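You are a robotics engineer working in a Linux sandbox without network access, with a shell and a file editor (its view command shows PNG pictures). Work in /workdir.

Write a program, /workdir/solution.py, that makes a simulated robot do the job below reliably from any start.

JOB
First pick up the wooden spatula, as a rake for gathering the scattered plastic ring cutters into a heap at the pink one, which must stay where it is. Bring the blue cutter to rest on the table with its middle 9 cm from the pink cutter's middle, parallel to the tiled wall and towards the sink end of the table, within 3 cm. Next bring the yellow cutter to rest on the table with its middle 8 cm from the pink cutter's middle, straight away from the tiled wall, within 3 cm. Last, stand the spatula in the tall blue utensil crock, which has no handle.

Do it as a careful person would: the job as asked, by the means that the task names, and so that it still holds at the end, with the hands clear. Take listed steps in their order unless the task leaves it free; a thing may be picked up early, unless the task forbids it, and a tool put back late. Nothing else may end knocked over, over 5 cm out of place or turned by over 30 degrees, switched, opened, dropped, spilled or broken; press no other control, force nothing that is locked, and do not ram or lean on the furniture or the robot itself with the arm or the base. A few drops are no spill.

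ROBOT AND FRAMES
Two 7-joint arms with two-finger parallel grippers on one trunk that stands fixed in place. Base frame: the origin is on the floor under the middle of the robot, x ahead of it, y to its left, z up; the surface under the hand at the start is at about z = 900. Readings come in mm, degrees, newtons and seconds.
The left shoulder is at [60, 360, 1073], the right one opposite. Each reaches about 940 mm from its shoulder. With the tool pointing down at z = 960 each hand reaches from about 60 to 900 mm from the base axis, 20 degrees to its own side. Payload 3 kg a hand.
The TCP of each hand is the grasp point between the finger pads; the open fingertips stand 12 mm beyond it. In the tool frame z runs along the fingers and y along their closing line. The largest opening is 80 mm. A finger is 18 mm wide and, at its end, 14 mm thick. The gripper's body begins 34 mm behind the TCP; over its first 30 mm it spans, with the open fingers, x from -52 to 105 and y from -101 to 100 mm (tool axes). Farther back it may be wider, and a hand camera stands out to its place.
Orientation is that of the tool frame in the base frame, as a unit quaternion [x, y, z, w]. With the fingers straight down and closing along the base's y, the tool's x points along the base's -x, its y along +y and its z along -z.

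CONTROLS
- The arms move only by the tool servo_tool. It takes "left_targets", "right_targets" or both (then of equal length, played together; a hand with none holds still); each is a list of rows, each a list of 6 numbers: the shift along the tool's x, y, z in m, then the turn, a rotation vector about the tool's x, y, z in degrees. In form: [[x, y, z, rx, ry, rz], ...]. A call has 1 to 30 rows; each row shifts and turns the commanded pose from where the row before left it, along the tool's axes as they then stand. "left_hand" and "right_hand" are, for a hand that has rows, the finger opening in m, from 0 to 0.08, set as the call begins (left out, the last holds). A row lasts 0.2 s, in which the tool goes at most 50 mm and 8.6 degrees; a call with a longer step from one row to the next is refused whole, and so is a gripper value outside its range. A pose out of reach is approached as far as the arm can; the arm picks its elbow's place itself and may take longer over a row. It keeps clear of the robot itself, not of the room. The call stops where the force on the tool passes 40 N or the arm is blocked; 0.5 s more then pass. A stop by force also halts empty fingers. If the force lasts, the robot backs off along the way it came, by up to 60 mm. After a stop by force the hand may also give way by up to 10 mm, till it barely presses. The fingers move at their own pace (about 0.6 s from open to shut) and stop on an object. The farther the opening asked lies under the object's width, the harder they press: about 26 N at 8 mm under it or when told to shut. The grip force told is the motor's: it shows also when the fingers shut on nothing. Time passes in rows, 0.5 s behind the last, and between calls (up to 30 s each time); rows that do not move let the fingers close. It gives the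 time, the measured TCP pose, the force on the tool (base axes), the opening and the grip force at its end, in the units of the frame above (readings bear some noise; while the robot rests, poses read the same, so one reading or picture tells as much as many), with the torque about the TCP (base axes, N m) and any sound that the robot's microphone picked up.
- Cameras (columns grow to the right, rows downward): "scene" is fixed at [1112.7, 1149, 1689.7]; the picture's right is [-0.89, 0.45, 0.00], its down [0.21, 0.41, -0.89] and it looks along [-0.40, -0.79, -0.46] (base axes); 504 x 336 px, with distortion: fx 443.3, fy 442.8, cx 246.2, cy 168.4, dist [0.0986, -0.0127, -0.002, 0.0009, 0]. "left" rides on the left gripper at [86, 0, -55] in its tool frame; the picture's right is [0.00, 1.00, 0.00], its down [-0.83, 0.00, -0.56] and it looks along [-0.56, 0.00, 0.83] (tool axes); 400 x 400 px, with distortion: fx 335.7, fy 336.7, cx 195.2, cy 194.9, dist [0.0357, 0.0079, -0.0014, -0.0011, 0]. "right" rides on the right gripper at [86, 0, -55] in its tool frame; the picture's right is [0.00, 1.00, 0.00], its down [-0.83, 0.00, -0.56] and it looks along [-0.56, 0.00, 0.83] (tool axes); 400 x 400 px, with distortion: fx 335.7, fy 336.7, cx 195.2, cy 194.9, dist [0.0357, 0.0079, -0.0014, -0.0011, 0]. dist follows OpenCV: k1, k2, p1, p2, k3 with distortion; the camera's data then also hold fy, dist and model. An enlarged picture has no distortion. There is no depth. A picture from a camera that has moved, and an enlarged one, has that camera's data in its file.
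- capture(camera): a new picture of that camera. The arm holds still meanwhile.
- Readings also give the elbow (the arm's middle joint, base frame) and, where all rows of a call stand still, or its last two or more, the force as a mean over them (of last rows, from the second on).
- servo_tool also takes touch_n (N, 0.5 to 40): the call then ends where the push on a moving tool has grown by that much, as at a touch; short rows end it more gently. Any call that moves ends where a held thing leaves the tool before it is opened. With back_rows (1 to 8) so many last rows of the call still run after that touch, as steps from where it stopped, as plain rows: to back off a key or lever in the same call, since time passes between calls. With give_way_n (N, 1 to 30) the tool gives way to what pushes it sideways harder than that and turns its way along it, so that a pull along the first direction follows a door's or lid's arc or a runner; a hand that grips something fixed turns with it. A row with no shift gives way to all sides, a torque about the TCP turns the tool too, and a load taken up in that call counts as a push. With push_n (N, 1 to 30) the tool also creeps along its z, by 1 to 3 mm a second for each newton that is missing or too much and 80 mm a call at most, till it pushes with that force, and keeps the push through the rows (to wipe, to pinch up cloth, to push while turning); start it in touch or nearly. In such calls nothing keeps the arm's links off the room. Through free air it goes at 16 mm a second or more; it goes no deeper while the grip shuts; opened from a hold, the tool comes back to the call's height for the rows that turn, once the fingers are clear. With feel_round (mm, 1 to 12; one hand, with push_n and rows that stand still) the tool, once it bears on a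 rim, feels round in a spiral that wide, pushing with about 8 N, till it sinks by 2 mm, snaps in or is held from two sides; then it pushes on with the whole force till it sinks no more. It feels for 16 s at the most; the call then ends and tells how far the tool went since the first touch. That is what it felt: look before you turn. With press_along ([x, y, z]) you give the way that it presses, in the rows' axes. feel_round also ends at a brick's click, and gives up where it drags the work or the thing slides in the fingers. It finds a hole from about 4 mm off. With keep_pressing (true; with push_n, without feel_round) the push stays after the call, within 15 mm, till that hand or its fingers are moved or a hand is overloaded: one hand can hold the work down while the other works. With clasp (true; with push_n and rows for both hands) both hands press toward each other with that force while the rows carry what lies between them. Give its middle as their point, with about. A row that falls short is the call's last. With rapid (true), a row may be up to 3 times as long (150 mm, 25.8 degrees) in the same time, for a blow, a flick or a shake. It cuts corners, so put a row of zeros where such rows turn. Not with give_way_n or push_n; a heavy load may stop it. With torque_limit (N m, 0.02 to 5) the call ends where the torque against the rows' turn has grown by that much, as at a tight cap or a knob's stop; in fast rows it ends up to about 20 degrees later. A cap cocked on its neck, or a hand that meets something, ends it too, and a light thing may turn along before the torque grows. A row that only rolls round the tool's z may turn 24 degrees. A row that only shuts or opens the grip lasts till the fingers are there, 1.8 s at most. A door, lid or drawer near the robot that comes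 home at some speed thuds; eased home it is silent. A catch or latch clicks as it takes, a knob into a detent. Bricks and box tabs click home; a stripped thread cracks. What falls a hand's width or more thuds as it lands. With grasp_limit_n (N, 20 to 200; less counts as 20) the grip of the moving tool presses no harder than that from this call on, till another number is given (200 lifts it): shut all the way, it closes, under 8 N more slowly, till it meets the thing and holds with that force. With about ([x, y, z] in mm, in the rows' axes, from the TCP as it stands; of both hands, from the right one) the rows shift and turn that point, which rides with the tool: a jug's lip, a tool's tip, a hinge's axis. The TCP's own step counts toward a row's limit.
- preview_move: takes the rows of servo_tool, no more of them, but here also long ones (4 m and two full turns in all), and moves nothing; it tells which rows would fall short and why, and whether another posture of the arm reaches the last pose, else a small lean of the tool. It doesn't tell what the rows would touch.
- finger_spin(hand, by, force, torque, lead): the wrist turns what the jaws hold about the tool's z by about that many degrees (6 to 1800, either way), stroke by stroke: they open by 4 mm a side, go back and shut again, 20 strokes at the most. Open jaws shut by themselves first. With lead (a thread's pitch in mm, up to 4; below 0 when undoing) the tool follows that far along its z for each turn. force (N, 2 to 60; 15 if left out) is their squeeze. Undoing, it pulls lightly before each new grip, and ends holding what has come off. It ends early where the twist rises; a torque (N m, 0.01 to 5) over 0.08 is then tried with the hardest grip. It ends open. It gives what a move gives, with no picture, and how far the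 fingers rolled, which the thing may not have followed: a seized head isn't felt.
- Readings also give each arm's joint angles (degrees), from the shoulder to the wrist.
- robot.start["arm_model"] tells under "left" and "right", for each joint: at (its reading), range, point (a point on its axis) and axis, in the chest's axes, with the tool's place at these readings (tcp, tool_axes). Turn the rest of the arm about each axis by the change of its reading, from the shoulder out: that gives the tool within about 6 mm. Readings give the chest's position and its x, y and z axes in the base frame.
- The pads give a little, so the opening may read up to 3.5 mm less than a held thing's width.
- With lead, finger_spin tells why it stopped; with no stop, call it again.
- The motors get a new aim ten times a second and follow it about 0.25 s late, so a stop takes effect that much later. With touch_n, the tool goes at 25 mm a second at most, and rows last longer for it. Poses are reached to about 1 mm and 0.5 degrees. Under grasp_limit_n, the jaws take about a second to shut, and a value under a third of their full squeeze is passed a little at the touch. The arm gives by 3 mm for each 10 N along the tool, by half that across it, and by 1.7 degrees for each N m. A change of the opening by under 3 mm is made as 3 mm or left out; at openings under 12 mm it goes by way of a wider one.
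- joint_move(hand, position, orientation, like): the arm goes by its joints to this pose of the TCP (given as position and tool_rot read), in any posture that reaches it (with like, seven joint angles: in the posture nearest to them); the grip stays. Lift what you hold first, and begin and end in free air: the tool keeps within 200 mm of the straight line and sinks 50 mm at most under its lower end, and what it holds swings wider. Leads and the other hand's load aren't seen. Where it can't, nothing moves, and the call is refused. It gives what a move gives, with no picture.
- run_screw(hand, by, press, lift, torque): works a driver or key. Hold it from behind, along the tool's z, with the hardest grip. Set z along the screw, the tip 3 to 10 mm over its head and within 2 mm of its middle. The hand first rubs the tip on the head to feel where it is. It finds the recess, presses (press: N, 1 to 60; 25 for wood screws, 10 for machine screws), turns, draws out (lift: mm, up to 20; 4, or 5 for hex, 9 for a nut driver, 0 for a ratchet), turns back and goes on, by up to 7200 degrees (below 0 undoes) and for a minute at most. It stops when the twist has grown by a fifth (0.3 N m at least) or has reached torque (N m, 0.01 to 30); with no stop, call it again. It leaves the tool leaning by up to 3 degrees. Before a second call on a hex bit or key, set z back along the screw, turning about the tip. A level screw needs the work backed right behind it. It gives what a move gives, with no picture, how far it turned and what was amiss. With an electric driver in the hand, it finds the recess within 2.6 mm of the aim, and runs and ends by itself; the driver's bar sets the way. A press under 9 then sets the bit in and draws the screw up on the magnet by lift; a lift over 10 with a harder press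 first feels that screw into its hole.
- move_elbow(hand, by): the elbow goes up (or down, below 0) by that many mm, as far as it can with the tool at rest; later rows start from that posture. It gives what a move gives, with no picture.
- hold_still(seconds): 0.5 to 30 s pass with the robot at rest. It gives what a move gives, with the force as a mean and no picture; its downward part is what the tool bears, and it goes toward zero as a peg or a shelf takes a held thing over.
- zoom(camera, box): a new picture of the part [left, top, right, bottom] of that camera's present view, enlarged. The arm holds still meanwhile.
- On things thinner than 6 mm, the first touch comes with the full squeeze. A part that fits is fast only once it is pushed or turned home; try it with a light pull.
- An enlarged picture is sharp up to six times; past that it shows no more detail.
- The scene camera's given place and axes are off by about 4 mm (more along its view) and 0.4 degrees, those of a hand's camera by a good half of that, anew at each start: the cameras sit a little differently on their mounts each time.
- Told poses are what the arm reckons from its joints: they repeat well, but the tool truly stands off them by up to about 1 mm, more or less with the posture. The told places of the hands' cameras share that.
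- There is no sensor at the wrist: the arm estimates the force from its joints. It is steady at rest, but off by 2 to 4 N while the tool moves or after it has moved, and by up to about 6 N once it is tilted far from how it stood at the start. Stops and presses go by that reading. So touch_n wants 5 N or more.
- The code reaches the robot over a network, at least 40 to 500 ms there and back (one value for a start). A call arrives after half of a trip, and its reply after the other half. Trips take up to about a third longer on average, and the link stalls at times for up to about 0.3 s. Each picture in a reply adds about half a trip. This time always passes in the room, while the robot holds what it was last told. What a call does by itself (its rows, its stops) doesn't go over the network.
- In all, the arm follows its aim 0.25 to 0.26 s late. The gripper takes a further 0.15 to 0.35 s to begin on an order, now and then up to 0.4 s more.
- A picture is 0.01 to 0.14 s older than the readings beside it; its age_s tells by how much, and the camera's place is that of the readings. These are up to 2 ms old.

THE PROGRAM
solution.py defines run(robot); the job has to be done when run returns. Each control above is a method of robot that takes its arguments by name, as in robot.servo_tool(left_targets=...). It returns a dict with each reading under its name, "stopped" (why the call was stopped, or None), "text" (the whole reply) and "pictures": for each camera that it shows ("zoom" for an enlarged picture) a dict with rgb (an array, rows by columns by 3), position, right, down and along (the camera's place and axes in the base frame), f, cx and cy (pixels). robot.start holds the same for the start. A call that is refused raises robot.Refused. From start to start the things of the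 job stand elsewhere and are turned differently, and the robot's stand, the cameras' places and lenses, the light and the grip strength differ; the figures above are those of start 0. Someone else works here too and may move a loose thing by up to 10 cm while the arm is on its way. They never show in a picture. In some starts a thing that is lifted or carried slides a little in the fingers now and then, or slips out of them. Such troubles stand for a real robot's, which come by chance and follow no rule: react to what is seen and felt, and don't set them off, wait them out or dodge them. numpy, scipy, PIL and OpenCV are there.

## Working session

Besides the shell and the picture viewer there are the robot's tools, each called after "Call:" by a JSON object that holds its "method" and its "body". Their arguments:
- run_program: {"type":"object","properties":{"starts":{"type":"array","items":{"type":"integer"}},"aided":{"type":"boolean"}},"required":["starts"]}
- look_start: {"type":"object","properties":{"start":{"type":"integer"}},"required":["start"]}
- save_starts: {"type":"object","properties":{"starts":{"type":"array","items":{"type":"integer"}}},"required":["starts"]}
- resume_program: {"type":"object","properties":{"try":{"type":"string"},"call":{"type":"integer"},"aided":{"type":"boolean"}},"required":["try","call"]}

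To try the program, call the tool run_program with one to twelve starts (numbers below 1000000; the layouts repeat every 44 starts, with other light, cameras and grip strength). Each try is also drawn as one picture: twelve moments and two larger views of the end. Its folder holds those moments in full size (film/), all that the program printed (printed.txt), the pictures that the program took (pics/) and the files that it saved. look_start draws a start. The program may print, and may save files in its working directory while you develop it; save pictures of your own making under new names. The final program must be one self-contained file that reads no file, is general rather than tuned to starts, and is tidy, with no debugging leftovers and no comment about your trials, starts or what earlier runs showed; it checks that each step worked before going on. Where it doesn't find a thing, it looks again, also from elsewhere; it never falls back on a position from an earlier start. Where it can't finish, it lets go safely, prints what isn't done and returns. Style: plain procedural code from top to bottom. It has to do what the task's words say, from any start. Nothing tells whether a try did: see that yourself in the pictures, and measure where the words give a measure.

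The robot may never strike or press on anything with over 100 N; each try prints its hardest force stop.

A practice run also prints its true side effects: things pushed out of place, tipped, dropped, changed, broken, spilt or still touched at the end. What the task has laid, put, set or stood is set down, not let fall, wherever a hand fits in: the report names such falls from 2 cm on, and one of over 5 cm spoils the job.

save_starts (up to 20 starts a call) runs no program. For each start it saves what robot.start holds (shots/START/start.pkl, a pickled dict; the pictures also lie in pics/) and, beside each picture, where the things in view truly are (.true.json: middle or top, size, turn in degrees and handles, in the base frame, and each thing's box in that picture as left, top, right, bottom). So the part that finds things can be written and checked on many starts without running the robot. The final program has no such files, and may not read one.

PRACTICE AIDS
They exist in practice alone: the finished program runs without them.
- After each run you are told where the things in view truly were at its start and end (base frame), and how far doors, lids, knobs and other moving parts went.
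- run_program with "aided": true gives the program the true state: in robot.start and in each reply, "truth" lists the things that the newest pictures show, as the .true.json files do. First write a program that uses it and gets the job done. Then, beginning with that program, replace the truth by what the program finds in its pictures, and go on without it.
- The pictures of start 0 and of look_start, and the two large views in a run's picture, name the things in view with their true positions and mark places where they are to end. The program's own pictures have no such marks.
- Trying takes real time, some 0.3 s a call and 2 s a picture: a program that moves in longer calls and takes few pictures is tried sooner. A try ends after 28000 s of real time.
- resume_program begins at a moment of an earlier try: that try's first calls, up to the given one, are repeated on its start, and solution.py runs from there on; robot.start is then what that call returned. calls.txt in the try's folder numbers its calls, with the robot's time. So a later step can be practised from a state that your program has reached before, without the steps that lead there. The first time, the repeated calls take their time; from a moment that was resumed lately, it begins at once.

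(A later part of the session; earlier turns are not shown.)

```bash
cd /workdir && wc -l src/*.py && cat src/a_head.py
```

```text
  117 src/a_head.py
  276 src/b_see.py
  336 src/c_move.py
  242 src/d_look.py
  418 src/e_job.py
   72 src/z_debug.py
 1461 total
"""Rake two ring cutters up to the pink one with the wooden spatula, then stand it in the crock.

One hand works with the spatula while the camera of the other hand watches the blade and the cutters.
Lengths are in mm and angles in degrees.  A hand's pose is (x, y, z, heading, pitch): at pitch 0 the
fingers point down, and a positive pitch tips them towards the heading.  A grip is (reach, slant, roll):
how far the blade's tip is from the finger pads, the angle from the fingers to the spatula (positive
towards the hand's camera), and the turn of the spatula about its own axis.
"""
import cv2
import numpy as np
from scipy.optimize import least_squares
from scipy.spatial.transform import Rotation

TABLE = 900.0
UP = np.array([0.0, 0.0, 1.0])
OTHER = {"left": "right", "right": "left"}

# Radius and height of the round things, and of the room that a spatula standing in the crock may take up.
SHAPE = {"pink": (39.5, 34.0), "blue": (30.5, 34.0), "yellow": (23.5, 34.0), "crock": (61.0, 160.0),
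         "handle": (100.0, 300.0)}
RINGS = ("pink", "blue", "yellow")
ROUND = (*RINGS, "crock")

# Hue range and saturation range after white balance.
COLOUR = {
    "pink": (330, 351, 0.33, 0.85),
    "blue": (182, 205, 0.42, 1.0),
    "yellow": (36, 56, 0.58, 1.0),
    "crock": (207, 255, 0.37, 1.0),
    "wood": (24, 41, 0.28, 0.62),
}

# Half width of the spatula against the distance from the tip of its blade.
LENGTH = 297.0
PROFILE = np.array([(0, 10), (5, 28), (45, 28), (59, 19), (71, 9), (77, 6.5), (256, 6.5), (266, 8),
                    (283, 10), (293, 8), (297, 3)])
STATIONS = np.r_[0, 5:80:8, 95:260:20, 270, 283, 293, 297]
OUTLINE = np.array([(s, side * np.interp(s, *PROFILE.T)) for s in STATIONS for side in (1, -1)]
                   + [(0, 0), (2, 19), (2, -19)])

# Balls (x, y, z, radius) that wrap the hand in its own frame, and (station, side, radius) for the spatula.
HAND_BALLS = np.array([(0, side * 27, 0, 11) for side in (1, -1)] + [(0, side * 32, -22, 14) for side in (1, -1)]
                      + [(0, y, -58, 24) for y in range(-78, 79, 26)] + [(0, y, -76, 33) for y in (-68, -23, 23, 68)]
                      + [(-33, 0, -66, 26), (86, 0, -62, 30), (45, 0, -90, 25),
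                         (0, 0, -135, 48), (0, 0, -190, 55), (0, 0, -250, 52)], float)
SPATULA_BALLS = np.array([(station, side, 4) for station in (3, 24, 45) for side in (-24, 0, 24)]
                         + [(station, 0, 10) for station in range(70, 297, 28)] + [(3, 0, 4)], float)
# Balls along the arm: the shares of shoulder, elbow and wrist in each centre, and the radius.
ARM_BALLS = np.array([(1 / 3, 2 / 3, 0, 75), (0, 1, 0, 80), (0, 2 / 3, 1 / 3, 75), (0, 1 / 3, 2 / 3, 85), (0, 0, 1, 75)])
SHOULDER_ROOM = 160.0
CAMERA = np.array([86.0, 0.0, -55.0])
CAMERA_PITCH = 34.0
PADS = 10.0
WRIST_BACK, WRIST_ASIDE, ARM_LENGTH = 207.0, 88.0, 714.0
GRASP_RANGE, RAKE_RANGE = 920.0, 865.0

# Kitchen things stand along the wall, under cupboards: the arms keep to the front strip of the counter.
FREE_DEPTH = 530.0
CLUTTER_TOP, CUPBOARD_BOTTOM = TABLE + 300, TABLE + 500

# Where the left hand goes for a first look round (x, y, heading, pitch); the right hand mirrors it.
SURVEY = ((400, 280, 20, 30), (350, 260, 0, -20), (330, 300, -40, -5), (330, 380, 40, -25), (500, 240, 0, -35))

BEST_GRIP = np.array([243.0, 50.0, 0.0])
TOUCH = 7.0
SKIM, HOVER = 7.0, 52.0
CARRY = (0, TABLE + 75, TABLE + 205)
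STANDOFF, STROKE = 18.0, 110.0
CLOSE_ENOUGH, LEEWAY, SHARP = 13.0, 19.0, 9.0
MOST_STEPS = 120

RANDOM = np.random.default_rng(0)


class GiveUp(Exception):
    """The job cannot go on."""


# ---------------------------------------------------------------- geometry

def unit(vectors):
    return vectors / np.maximum(np.linalg.norm(vectors, axis=-1, keepdims=True), 1e-9)


def direction(azimuth, elevation=0.0):
    a, e = np.broadcast_arrays(np.radians(azimuth), np.radians(elevation))
    return np.stack([np.cos(a) * np.cos(e), np.sin(a) * np.cos(e), np.sin(e)], -1)


def azimuth(vectors):
    return np.degrees(np.arctan2(vectors[..., 1], vectors[..., 0]))


def wrap(angle):
    return (angle + 180) % 360 - 180


def level_distance(a, b):
    return np.linalg.norm(a[..., :2] - b[..., :2], axis=-1)


def segment_distance(point, a, b):
    run = b - a
    share = np.clip(((point - a) * run).sum(-1) / np.maximum((run * run).sum(-1), 1e-9), 0, 1)
    return np.linalg.norm(a + share[..., None] * run - point, axis=-1)


def search(cost, start, spread, rounds=10, count=120):
    """Minimise a batched cost by drawing ever closer round the best trials."""
    mean, cover = np.array(start, float), np.diag(np.square(spread)).astype(float)
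    for _ in range(rounds):
        trials = RANDOM.multivariate_normal(mean, cover, count)
        trials[0] = mean
        steps = trials[np.argsort(cost(trials))[:count // 10]] - mean
        mean, cover = mean + steps.mean(0), 0.15 * cover + 0.85 * steps.T @ steps / len(steps)
    return mean
```

```bash
cd /workdir && cat src/c_move.py
```

```text
# ---------------------------------------------------------------- arms

def tool_frames(poses):
    heading, pitch = poses[..., 3], poses[..., 4]
    return np.stack([-direction(heading, pitch), direction(heading + 90), direction(heading, pitch - 90)], -1)


def hand_frame(job, hand):
    return Rotation.from_quat(job["reading"][hand + "_tool_rot"]).as_matrix()


def hand_pose(job, hand):
    frame = hand_frame(job, hand)
    heading = azimuth(frame[:, 1]) - 90
    pitch = np.degrees(np.arctan2(frame[:, 2] @ direction(heading), -frame[2, 2]))
    return np.r_[job["reading"][hand + "_position"], heading, pitch]


def held(poses, grips):
    """Tip, axis and cross direction of the spatula in a hand."""
    heading, pitch = poses[..., 3], poses[..., 4]
    reach, slant, roll = grips[..., :1], grips[..., 1], np.radians(grips[..., 2:])
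    axis = direction(heading, pitch - 90 - slant)
    across = np.cos(roll) * direction(heading + 90) + np.sin(roll) * direction(heading, pitch - slant)
    return poses[..., :3] + PADS * direction(heading, pitch - 90) + reach * axis, axis, across


def tip_shift(poses, grip):
    """What to add to a hand's poses to have them name the place of the spatula's tip, if it holds one."""
    shift = np.zeros_like(poses)
    if grip is not None:
        shift[..., :3] = held(poses, grip)[0] - poses[..., :3]
    return shift


def arm_chain(job, hand, joints):
    """Tool position, tool frame, joint points and joint axes for rows of joint angles."""
    arm = job["arms"][hand]
    turn, shift = np.tile(np.eye(3), (len(joints), 1, 1)), np.array(job["reading"]["chest position"])
    points, axes = [], []
    for point, axis, angle in zip(arm["point"], arm["axis"], np.radians(joints - arm["at"]).T):
        points.append(turn @ point + shift)
        axes.append(turn @ axis)
        turn = turn @ Rotation.from_rotvec(np.outer(angle, axis)).as_matrix()
        shift = points[-1] - turn @ point
    return turn @ arm["tcp"] + shift, turn @ arm["tool_axes"].T, np.stack(points, 1), np.stack(axes, 1)


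def solve(job, hand, joints, poses, rounds=4, elbow=1.0):
    """The nearest joint angles that bring the hand to poses, and by how much they miss; elbow weighs its sway."""
    frames, ease = tool_frames(poses), np.array([1, 1, elbow, 1, 1, 1, 1])[:, None]
    for _ in range(rounds):
        position, frame, points, axes = arm_chain(job, hand, joints)
        turn = Rotation.from_matrix(frames @ frame.transpose(0, 2, 1)).as_rotvec()
        error = np.hstack([(poses[:, :3] - position) / 300, turn])
        effect = ease * np.concatenate([np.cross(axes, position[:, None] - points) / 300, axes], 2)
        step = ease * effect @ np.linalg.solve(effect.transpose(0, 2, 1) @ effect + 2e-3 * np.eye(6), error[..., None])
        joints = np.clip(joints + np.clip(np.degrees(step[..., 0]), -25, 25), *job["arms"][hand]["range"].T)
    return joints, 300 * np.linalg.norm(error, axis=1)


def plain_posture(job, hand, poses):
    """Joint angles with the elbow up that bring the hand to poses, and by how much they miss."""
    arm = job["arms"][hand]
    sense, middle = arm["axis"][0, 2], arm["range"][6].mean()
    joints = np.tile([0.0, 0, 0, 95, 0, 90, 0], (len(poses), 1))
    joints[:, 0] = sense * azimuth(poses[:, :3] - WRIST_BACK * tool_frames(poses)[..., 2] - arm["shoulder"])
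    joints[:, 6] = middle + wrap(joints[:, 0] - sense * poses[:, 3] - middle)
    return solve(job, hand, joints, poses, 12, 0.2)


def track(job, hand, joints, paths):
    """The joint angles along paths of poses, and the worst miss."""
    angles, worst = [], 0.0
    for poses in paths.transpose(1, 0, 2):
        joints, miss = solve(job, hand, joints, poses)
        angles.append(joints)
        worst = np.maximum(worst, miss)
    return np.stack(angles, 1), worst


def strain(job, hand, joints):
    """0 for an easy posture; 1 or more near a joint's stop, with the arm stretched or the wrist straight."""
    low, high = job["arms"][hand]["range"].T
    room = np.minimum(joints - low, high - joints).min(-1)
    return np.maximum.reduce([(28 - room) / 22, (55 - joints[..., 3]) / 22, (35 - joints[..., 5]) / 30,
                              np.zeros_like(room)])


def stretch(job, hand, poses):
    """The least distance from the shoulder to the wrist with the hand in these poses."""
    fingers = tool_frames(poses)[..., 2]
    offset = poses[..., :3] - WRIST_BACK * fingers - job["arms"][hand]["shoulder"]
    return np.hypot((offset * fingers).sum(-1), np.linalg.norm(np.cross(offset, fingers), axis=-1) - WRIST_ASIDE)


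def tool_balls(places, frames, grip):
    """Centres and radii of the balls round a hand and what it holds; the spatula's two ends come last."""
    balls = HAND_BALLS
    if grip is not None:
        tip, axis, across = held(np.zeros(5), grip)
        wood = tip - SPATULA_BALLS[:, :1] * axis + SPATULA_BALLS[:, 1:2] * across
        balls = np.vstack([balls, np.c_[wood @ tool_frames(np.zeros(5)), SPATULA_BALLS[:, 2]]])
    return places[..., None, :] + balls[:, :3] @ frames.swapaxes(-1, -2), balls[:, 3]


def posed_balls(poses, grip=None):
    return tool_balls(poses[..., :3], tool_frames(poses), grip)


def body_balls(job, hand, joints, grip):
    """The balls round a whole arm, from the shoulder to what the hand holds."""
    places, frames, points, _ = arm_chain(job, hand, joints.reshape(-1, 7))
    centres, radii = tool_balls(places, frames, grip)
    centres = np.concatenate([ARM_BALLS[:, :3] @ points[:, (1, 3, 4)], centres], 1)
    return centres.reshape(*joints.shape[:-1], -1, 3), np.r_[ARM_BALLS[:, 3], radii]


def resting_balls(job, hand):
    joints = np.array([job["reading"][hand + "_joint angles"]])
    return body_balls(job, hand, joints, job["grip"] if job["holder"] == hand else None)


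def clearance(job, centres, radii, skip=None):
    """The least gap between balls and the things on the counter or along the wall, which leave room round a cutter."""
    height = centres[..., 2]
    to_wall = to_things = np.full(height.shape, 500.0)
    if job["counter"] is not None:
        to_wall = np.maximum(FREE_DEPTH - counter_depth(job["counter"], centres),
                             np.minimum(height - CLUTTER_TOP, CUPBOARD_BOTTOM - height))
    for name, foot in job["things"].items():
        beside, above = level_distance(centres, foot) - SHAPE[name][0], height - TABLE - SHAPE[name][1]
        if name in RINGS:
            to_wall = np.maximum(to_wall, 55 - beside)
        if name != skip:
            to_things = np.minimum(to_things, np.where((beside > 0) & (above > 0), np.hypot(beside, above),
                                                       np.maximum(beside, above)))
    return (np.minimum(to_wall, to_things) - radii).min(-1)


def shoulder_gap(job, centres, radii):
    """The least gap between balls and the posts that carry the arms."""
    return np.min([segment_distance(centres, arm["shoulder"], arm["shoulder"] * (1, 1, 0)) - SHOULDER_ROOM - radii
                   for arm in job["arms"].values()], (0, -1))


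def ball_gap(centres, radii, other_centres, other_radii):
    """The least gap between each set of balls and all balls of the other arm."""
    others = other_centres.reshape(-1, 3)
    square = (centres ** 2).sum(-1)[..., None] + (others ** 2).sum(-1) - 2 * centres @ others.T
    return (np.sqrt(np.maximum(square, 0)) - radii[:, None] - np.resize(other_radii, len(others))).min((-2, -1))


def fall_risk(job, centres):
    """The chance that a spatula that left the fingers would topple out of reach, or hard onto the pink cutter."""
    tip, ways = centres[..., -1:, :], direction(np.arange(0, 360, 30))
    odds = np.exp(12 * unit(centres[..., -2, :] - centres[..., -1, :]) @ ways.T)
    height = np.clip(tip[..., 2] - TABLE, 0, 200)
    landing = tip + (150 + 0.5 * height[..., None]) * ways
    in_reach = GRASP_RANGE - np.min([level_distance(landing, arm["shoulder"]) for arm in job["arms"].values()], 0)
    lost = np.clip(0.5 - np.minimum(counter_margin(job["counter"], landing), in_reach) / (130 + 0.6 * height), 0, 1)
    near_pink = segment_distance(job["things"]["pink"][:2], tip[..., :2], (tip + LENGTH * ways)[..., :2])
    return (odds * np.maximum(lost, 0.15 * np.clip((80 - near_pink) / 40, 0, 1))).sum(-1) / odds.sum(-1)


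def fill_in(routes, count):
    """Routes with each leg cut into steps, without their first waypoint."""
    return np.concatenate([np.linspace(routes[:, leg], routes[:, leg + 1], count + 1, axis=1)[:, 1:]
                           for leg in range(routes.shape[1] - 1)], 1)


def close_to(poses, pose, distance, turn):
    return (level_distance(poses, pose) < distance) & (np.abs(wrap(poses[..., 3:] - pose[3:])).max(-1) < turn)


def try_routes(job, hand, routes, swung, grip, touching, busy):
    """Think routes through: what they cost on top (endless if they fail), and the joint angles on the way.

    A route runs from where the hand is up to a level, across to above its first stop, then through its stops.
    Where swung is set, the arm goes across by its joints and ends in its plain posture.
    """
    now = np.tile(job["reading"][hand + "_joint angles"], (len(routes), 1))
    paths = fill_in(routes, 4)
    paths -= tip_shift(paths, grip)
    rising, miss = track(job, hand, now, paths[:, 1:4:2])
    kept, plain = solve(job, hand, rising[:, -1], paths[:, 7], 6), plain_posture(job, hand, paths[:, 7])
    over = np.where(swung[:, None], plain[0], kept[0])
    working, later_miss = track(job, hand, over, paths[:, 8:])
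    angles = np.concatenate([rising, np.linspace(rising[:, -1], over, 21, axis=1)[:, 1:], working], 1)
    miss = np.maximum.reduce([miss, np.where(swung, plain[1], kept[1]), later_miss])
    strains = strain(job, hand, working).max(1)

    centres, radii = body_balls(job, hand, np.concatenate([now[:, None], angles], 1), grip)
    gaps = np.hstack([clearance(job, centres[:, :-4], radii), clearance(job, centres[:, -4:], radii, touching)])
    gaps = np.minimum(gaps, shoulder_gap(job, centres[..., 2:, :], radii[2:]) + 10)
    gaps[:, :23] = np.minimum(gaps[:, :23], (centres[:, :23, :, 2] - radii).min(-1) - TABLE - 10)
    if busy is not None:
        gaps = np.minimum(gaps, ball_gap(centres, radii, *resting_balls(job, OTHER[hand])) - 10)
        gaps[:, -1] = np.minimum(gaps[:, -1], ball_gap(centres[:, -1], radii, *busy) - 30)
    gaps[:, :9] += max(0.0, 6 - gaps[0, 0]) * np.clip(np.linspace(1.6, 0, 9), 0, 1)

    seconds = np.abs(over - rising[:, -1]).max(1) / 42
    costs = seconds + 4 * strains + np.maximum(14 - gaps[:, 5:].min(1), 0) / 2
    if grip is not None:
        costs += 10 * (seconds + 1) * fall_risk(job, centres[:, 3:23:2]).mean(1)
    TRACE.append(("why", len(routes), (miss < 4).sum(), (gaps.min(1) > 4).sum(), (strains < 1).sum()))
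    return np.where((miss < 4) & (gaps.min(1) > 4) & (strains < 1), costs, np.inf), angles


def plan(job, hand, stops, costs, levels, grip=None, touching=None, busy=None):
    """The cheapest move through one row of stops that the arm can make clear of everything, or None.

    Costs are in seconds.  With a grip, the stops name the spatula's tip.  The last leg may touch the thing
    named by touching.  With busy, the move keeps off the other arm and ends clear of the balls in busy.
    """
    start = hand_pose(job, hand)
    start += tip_shift(start, grip)
    poses = stops - tip_shift(stops, grip)
    centres, radii = posed_balls(poses, grip)
    costs = costs + direction(stops[:, -1, 3]) @ job["bias"]
    failures = sum(close_to(stops[:, 0], stop, 50, 20) for stop in job["failed"][hand])
    costs += np.where(failures > 1, np.inf, 15 * failures)
    if grip is not None:
        costs += 40 * fall_risk(job, centres[:, -2:]).mean(1)
    possible = (np.isfinite(costs) & (stretch(job, hand, poses).max(1) < ARM_LENGTH)
                & (clearance(job, centres, radii, touching).min(1) > 4))
    if busy is not None:
        possible &= ball_gap(centres[:, -1], radii, *busy) > 30

    near = close_to(stops[:, 0], start, 45, 25)
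    choices = np.r_[np.flatnonzero(possible & near), np.flatnonzero(possible)]
    swung = np.tile(np.arange(len(choices)) >= (possible & near).sum(), len(levels))
    choices, levels = np.tile(choices, len(levels)), np.repeat(levels, len(choices))
    routes = np.concatenate([np.tile(start, (len(choices), 2, 1)), stops[choices, :1], stops[choices]], 1)
    routes[:, 1:3, 2] = np.maximum(routes[:, 1:3, 2], levels[:, None])
    routes[:, 2:, 3] += (start[3] + wrap(routes[:, 2, 3] - start[3]) - routes[:, 2, 3])[:, None]
    costs = costs[choices] + 1.5 * swung + (routes[:, 1:3, 2] - routes[:, (0, 3), 2]).sum(1) / 150
    least = costs + np.abs(routes[:, 2, 3] - start[3]) / 90

    order, move = np.argsort(least), None
    for count, batch in enumerate(order[begin:begin + 50] for begin in range(0, min(len(order), 700), 50)):
        if move is not None and least[batch[0]] > move["cost"] - count:
            break
        extra, angles = try_routes(job, hand, routes[batch], swung[batch], grip, touching, busy)
        best = np.argmin(costs[batch] + extra)
        index = batch[best]
        if costs[index] + extra[best] < (np.inf if move is None else move["cost"]):
            move = {"route": routes[index, 1:], "choice": choices[index], "cost": costs[index] + extra[best],
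                    "swing": angles[best, 21] if swung[index] else None,
                    "balls": body_balls(job, hand, angles[best, 1::2], grip)}
            TRACE.append(("q", angles[best, -1]))
    return move


def even_steps(places, frames, step):
    """The indices, with fractions, at which a finely sampled way has gone on by one row of the servo."""
    turns = Rotation.from_matrix(frames[:-1].transpose(0, 2, 1) @ frames[1:]).magnitude()
    effort = np.maximum(np.linalg.norm(np.diff(places, axis=0), axis=1) / step, np.degrees(turns) / 7.4)
    spent = np.r_[0, np.cumsum(effort + 1e-6)]
    return np.interp(np.linspace(0, spent[-1], 2 + int(spent[-1]))[1:], spent, np.arange(len(spent)))


def steer(job, hand, places, frames, **options):
    """Send the hand through places and frames that lie one row apart; true if it got to the last."""
    places, frames = np.vstack([job["reading"][hand + "_position"], places]), np.vstack([[hand_frame(job, hand)], frames])
    shifts = np.einsum("nij,ni->nj", frames[:-1], np.diff(places, axis=0))
    turns = Rotation.from_matrix(frames[:-1].transpose(0, 2, 1) @ frames[1:]).as_rotvec(degrees=True)
    rows = np.hstack([shifts / 1000, turns]).tolist()
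    for begin in range(0, len(rows), 30):
        job["reading"] = job["robot"].servo_tool(**{hand + "_targets": rows[begin:begin + 30]}, **options)
        skew = Rotation.from_matrix(hand_frame(job, hand).T @ frames[:begin + 31][-1]).magnitude()
        if (job["reading"]["stopped"] or np.degrees(skew) > 4
                or np.linalg.norm(job["reading"][hand + "_position"] - places[:begin + 31][-1]) > 8):
            return False
    return True


def follow(job, hand, route, grip=None, step=44.0, **options):
    """Take the hand through waypoints (of the spatula's tip, with a grip); true if it got to the last."""
    pose = hand_pose(job, hand)
    route = np.vstack([pose + tip_shift(pose, grip), route])
    route[1:, 3] += route[0, 3] + wrap(route[1, 3] - route[0, 3]) - route[1, 3]
    now = Rotation.from_matrix(hand_frame(job, hand))
    roll = (now.inv() * Rotation.from_matrix(tool_frames(pose))).as_rotvec(degrees=True)
    shares = np.linspace(0, 1, 1 + int((np.linalg.norm(roll) + 7.1) / 8))[1:]
    frames = [(now * Rotation.from_rotvec(share * roll, degrees=True)).as_matrix() for share in shares]
    places = [pose[:3]] * len(frames)
    for start, end in zip(route, route[1:]):
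        if np.abs(end - start).max() > 0.3 or not places and np.array_equal(end, route[-1]):
            poses = np.linspace(start, end, 21)
            poses -= tip_shift(poses, grip)
            poses = start + np.outer(even_steps(poses[:, :3], tool_frames(poses), step) / 20, end - start)
            poses -= tip_shift(poses, grip)
            places, frames = places + list(poses[:, :3]), frames + list(tool_frames(poses))
    return steer(job, hand, places, frames, **options)


def swing(job, hand, joints):
    """Lead the hand the way it goes when all joints turn evenly to these angles; true if it got there."""
    start = np.array(job["reading"][hand + "_joint angles"])
    places, frames, _, _ = arm_chain(job, hand, np.linspace(start, joints, 61))
    offset, shares = job["reading"][hand + "_position"] - places[0], even_steps(places, frames, 42.0) / 60
    places, frames, _, _ = arm_chain(job, hand, start + np.outer(shares, joints - start))
    if not steer(job, hand, places + np.outer(1 - shares, offset), frames):
        return False
    TRACE.append(("drift", job["reading"][hand + "_joint angles"] - joints))
    if abs(job["reading"][hand + "_joint angles"][2] - joints[2]) > 15:
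        job["reading"] = job["robot"].move_elbow(hand=hand, by=400)
    return not job["reading"]["stopped"]


def travel(job, hand, move, stops, grip=None):
    """Make a planned move as far as so many of its stops; true if the hand got there."""
    rise, route = move["route"][:1], move["route"][1:2 + stops]
    pose = hand_pose(job, hand)
    if move["swing"] is None:
        arrived = follow(job, hand, np.vstack([rise, route]), grip)
    else:
        arrived = rise[0, 2] < (pose + tip_shift(pose, grip))[2] + 3 or follow(job, hand, rise, grip)
        arrived = arrived and swing(job, hand, move["swing"])
        if arrived and np.ptp(route, axis=0).max() > 1:
            arrived = follow(job, hand, route, grip)
    if not arrived and (grip is None or holds_something(job, hand)):
        job["failed"][hand].append(move["route"][2])
        follow(job, hand, hand_pose(job, hand)[None])
    return arrived


def set_fingers(job, hand, opening):
    job["reading"] = job["robot"].servo_tool(**{hand + "_targets": [[0.0] * 6] * 3, hand + "_hand": opening / 1000})


def holds_something(job, hand):
    return 5 < job["reading"][hand + "_gripper_width"] < 25 and job["reading"][hand + "_grip_force"] > 5
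```

```bash
cd /workdir && cat src/d_look.py
```

```text
# ---------------------------------------------------------------- looking

def capture(job, camera):
    picture = job["robot"].capture(camera=camera)["pictures"][camera]
    return develop(picture, camera, job["shifts"].get(camera, (0, 0)))


def nearer_hand(job, point):
    return min(OTHER, key=lambda hand: level_distance(job["arms"][hand]["shoulder"], point))


def camera_places(poses):
    return poses[..., :3] + tool_frames(poses) @ CAMERA


def spatula_points(blade):
    """The parts of a held spatula that a camera has to see."""
    tip, axis, _ = blade
    return [tip - 15 * axis, tip - 60 * axis, tip - 150 * axis]


def aim_camera(job, hand, points, busy=None, blade=None, avoid=()):
    """Bring a free hand to where its camera sees the points, unless it does already; true if it moved.

    busy is the planned move of the other arm, blade the spatula as it is to be seen, and avoid lists
    camera places that were tried before.
    """
    points = np.array(points, float)
    shoulder = job["arms"][hand]["shoulder"]
    places = np.stack(np.meshgrid(np.arange(200, 760, 90.0), np.sign(shoulder[1]) * np.arange(-230, 680, 100),
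                                  TABLE + np.arange(280, 600, 100)), -1).reshape(-1, 3)
    lines = unit((points.min(0) + points.max(0)) / 2 - places)
    poses = np.c_[0 * places, azimuth(lines), np.degrees(np.arcsin(lines[:, 2])) + 96 - CAMERA_PITCH]
    poses[:, :3] = places - camera_places(poses)
    poses = np.vstack([hand_pose(job, hand), poses[poses[:, 0] > 230]])

    cameras, heading, pitch = camera_places(poses)[:, None], poses[:, 3:4], poses[:, 4:] + CAMERA_PITCH
    sight = unit(points - cameras)
    ahead = np.maximum((sight * direction(heading, pitch - 90)).sum(-1), 0.01)
    side, low = ((sight * axis).sum(-1) / ahead for axis in (direction(heading + 90), direction(heading, pitch)))
    framed = (np.abs(side) < 0.47) & (low > -0.47) & ((low < 0.2) | (low < 0.42) & (np.abs(side) < 0.2))

    centres, radii = resting_balls(job, OTHER[hand]) if busy is None else busy["balls"]
    screens = centres[-3::2] if len(centres) > 1 else centres
    screen_radii = np.tile(radii + 8, len(screens))
    screens = screens.reshape(-1, 3)
    crock = job["things"].get("crock")
    if crock is not None and level_distance(points, crock).min() > SHAPE["crock"][0]:
        screens, screen_radii = np.vstack([screens, crock + 50 * UP, crock + 120 * UP]), np.r_[screen_radii, 80, 80]
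    gaps = segment_distance(screens, cameras[:, :, None], (points - 30 * sight)[:, :, None]) - screen_radii
    costs = 8.0 * (~framed).sum(1) + 5.0 * (gaps.min(-1) < 0).sum(1)
    costs += np.linalg.norm(points - cameras, axis=-1).mean(1) / 120 + 6 * np.maximum(0.65 + sight[..., 2].mean(1), 0)
    if blade is not None:
        tip, axis, across = blade
        line = unit(tip - cameras[:, 0])
        face = np.cross(axis, across)
        facing = line @ face
        costs += 25 * np.maximum(0.42 - np.abs(line @ across), 0) + 30 * np.maximum(0.45 - np.abs(facing), 0)
        costs += 8 * np.maximum(np.sign(facing) * face[2], 0)
    for place in avoid:
        alike = (unit(points.mean(0) - cameras[:, 0]) @ unit(points.mean(0) - place))
        costs += 12 * np.clip((alike - 0.6) / 0.4, 0, 1)
    costs += np.maximum(np.abs(wrap(poses[:, 3] - azimuth(poses[:, :3] - shoulder))) - 70, 0) / 30
    costs += np.maximum(-np.sign(shoulder[1]) * poses[:, 1], 0) / 80
    costs[0] -= 1.5

    move = plan(job, hand, poses[:, None], costs, [0, TABLE + 480], busy=(centres, radii))
    if move is None or move["choice"] == 0 and move["swing"] is None:
        return False
    travel(job, hand, move, 1)
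    return True


def note_things(job, views, tries=0):
    """Take over the places of the round things in view, and tell which of them are now known well enough.

    A coarse view counts only if it contradicts what is known, and more is put up with after some tries.
    If the pink cutter has moved while the spatula was nowhere near it, it now belongs at its new place.
    """
    seen, things, doubts = set(), job["things"], job["doubts"]
    for name in ROUND:
        foot, doubt = find_round(views, name, job["counter"])
        if foot is None:
            continue
        if doubt < max(doubts[name], SHARP) or level_distance(foot, things[name]) > 2 * doubt:
            things[name], doubts[name] = foot, doubt
        if doubts[name] < SHARP + 4 * tries:
            seen.add(name)
    if "pink" in seen and job["pink_home"] is not None:
        shift = level_distance(things["pink"], job["pink_home"])
        if 30 < shift < 115 and not job["near_pink"]:
            job["pink_home"] = things["pink"]
        job["near_pink"] &= shift > LEEWAY
    return seen


def disturb(job, start, end, doubt):
    """Note that the spatula may have nudged the cutters near a line."""
    for ring in RINGS:
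        if segment_distance(job["things"][ring][:2], start[:2], end[:2]) < SHAPE[ring][0] + 110:
            job["doubts"][ring] += doubt
            job["near_pink"] |= ring == "pink"


def search_spots(job, last_seen, find):
    """Where to look for a thing: where it was, where the fixed camera shows it, then along the counter."""
    counter = job["counter"]
    if last_seen is not None:
        yield np.r_[last_seen[:2], TABLE]
    for spot in (find([capture(job, "scene")]), last_seen):
        if spot is not None:
            yield np.r_[spot[:2], TABLE]
    for back in range(120, 1200, 260):
        yield (counter["origin"] + (counter["end"] - back) * counter["sinkward"]
               + (counter["front"] - FREE_DEPTH / 2) * counter["away"])


def free_hand(job, spot):
    return nearer_hand(job, spot) if job["holder"] is None else OTHER[job["holder"]]


def look_for(job, name):
    """Look for a round thing until it is seen well, and give that view."""
    tried = []
    for spot in search_spots(job, job["things"].get(name), lambda views: find_round(views, name)[0]):
        hand = free_hand(job, spot)
        aim_camera(job, hand, [spot, spot + SHAPE[name][1] * UP], avoid=tried[-1:])
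        view = capture(job, hand)
        if name in note_things(job, [view], len(tried)):
            return view
        tried.append(view["position"])
    raise GiveUp(f"the {name}{' cutter' if name in RINGS else ''} is not to be seen")


def stands_in_crock(job):
    """Whether the spatula's handle comes out of the crock; if so, the arms keep clear of it from now on."""
    crock, tried = job["things"]["crock"], []
    hand = nearer_hand(job, crock)
    job["things"]["handle"] = crock
    for _ in range(3):
        aim_camera(job, hand, crock + np.outer((40, 160, 220), UP), avoid=tried)
        view = capture(job, hand)
        note_things(job, [view])
        if wood_in_crock(view, job["things"]["crock"]):
            return True
        tried.append(view["position"])
    del job["things"]["handle"]
    return False


def look_for_spatula(job):
    """Where the spatula lies, from two sides if it can be seen so."""
    for spot in search_spots(job, job["spatula"], lambda views: find_spatula(views, {})[0]):
        views, points, hand = [], spot + 130 * direction(np.arange(0, 360, 90)), nearer_hand(job, spot)
        for _ in range(3):
            aim_camera(job, hand, points, avoid=[view["position"] for view in views])
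            views.append(capture(job, hand))
            note_things(job, views[-1:])
            place, sure = find_spatula(views, job["things"])
            if place is None:
                break
            job["spatula"] = place
            if sure:
                return place
            tip, axis, _ = lying(place[None])
            points = np.vstack([tip, tip - LENGTH * axis])
        if place is not None:
            return place
    raise GiveUp("the spatula is not to be seen on the counter")


def survey(job):
    """Find the wall, the counter's edges, the cutters and the crock, and correct the hands' cameras."""
    pictures = job["reading"]["pictures"]
    views = [develop(pictures[hand], hand) for hand in OTHER]
    scene = develop(pictures["scene"], "scene")
    for count, (ahead, aside, heading, pitch) in enumerate(SURVEY):
        for hand, side in (("left", 1), ("right", -1)):
            follow(job, hand, np.array([[ahead, side * aside, TABLE + 500, side * heading, pitch]]))
            views.append(capture(job, hand))
        pink = find_round(views, "pink")[0] if count else None
        if pink is not None:
            job["counter"] = find_counter(views, pink, find_wall(views + [scene]))
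        if job["counter"] is not None:
            break
    else:
        raise GiveUp("the pink cutter or the counter's edges are not to be seen")
    seen = note_things(job, views)
    for name in ROUND:
        if name not in seen:
            views.append(look_for(job, name))
            seen |= note_things(job, views[-1:])

    for hand in OTHER:
        tried = []
        for _ in range(3):
            aim_camera(job, hand, [job["things"]["pink"]], avoid=tried)
            views.append(capture(job, hand))
            tried.append(views[-1]["position"])
        park(job, hand)
    job["shifts"] = camera_shifts(views, job["counter"])
    for view in views:
        view["lens"][:2, 2] += job["shifts"][view["camera"]]
    job["doubts"] = dict.fromkeys(ROUND, np.inf)
    note_things(job, views)
    job["survey"], job["spatula"] = views, find_spatula(views, job["things"])[0]


def park(job, hand):
    """Take a free hand up and to its own side; true if it got there."""
    side = np.sign(job["arms"][hand]["shoulder"][1])
    stops = np.array([[[ahead, side * aside, TABLE + 450, 0, 0]] for ahead in (380, 480) for aside in (380, 480)], float)
    move = plan(job, hand, stops, np.zeros(len(stops)), [0, TABLE + 400], busy=resting_balls(job, OTHER[hand]))
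    return move is not None and travel(job, hand, move, 1)


def watch(job):
    """Measure the grip and the things that are due through the free hand's camera; true if the grip was seen."""
    hand, tried, missing = job["holder"], [], job["due"] | {"grip"}
    for _ in range(5):
        view = capture(job, OTHER[hand])
        missing -= note_things(job, [view], len(tried))
        grip = find_grip(view, hand_pose(job, hand), job["grip"])
        if grip is not None:
            job["grip"] = grip
            missing.discard("grip")
        if not missing:
            return True
        blade = held(hand_pose(job, hand), job["grip"])
        points = spatula_points(blade) + [job["things"][name] + SHAPE[name][1] / 2 * UP for name in missing - {"grip"}]
        tried.append(view["position"])
        if not aim_camera(job, OTHER[hand], points[0 if "grip" in missing or len(tried) == 1 else 3:], None,
                          blade if "grip" in missing else None, tried):
            job["reading"] = job["robot"].hold_still(seconds=0.5)
        if not holds_something(job, hand):
            return False
    for name in missing - {"grip"}:
        look_for(job, name)
    return "grip" not in missing
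```

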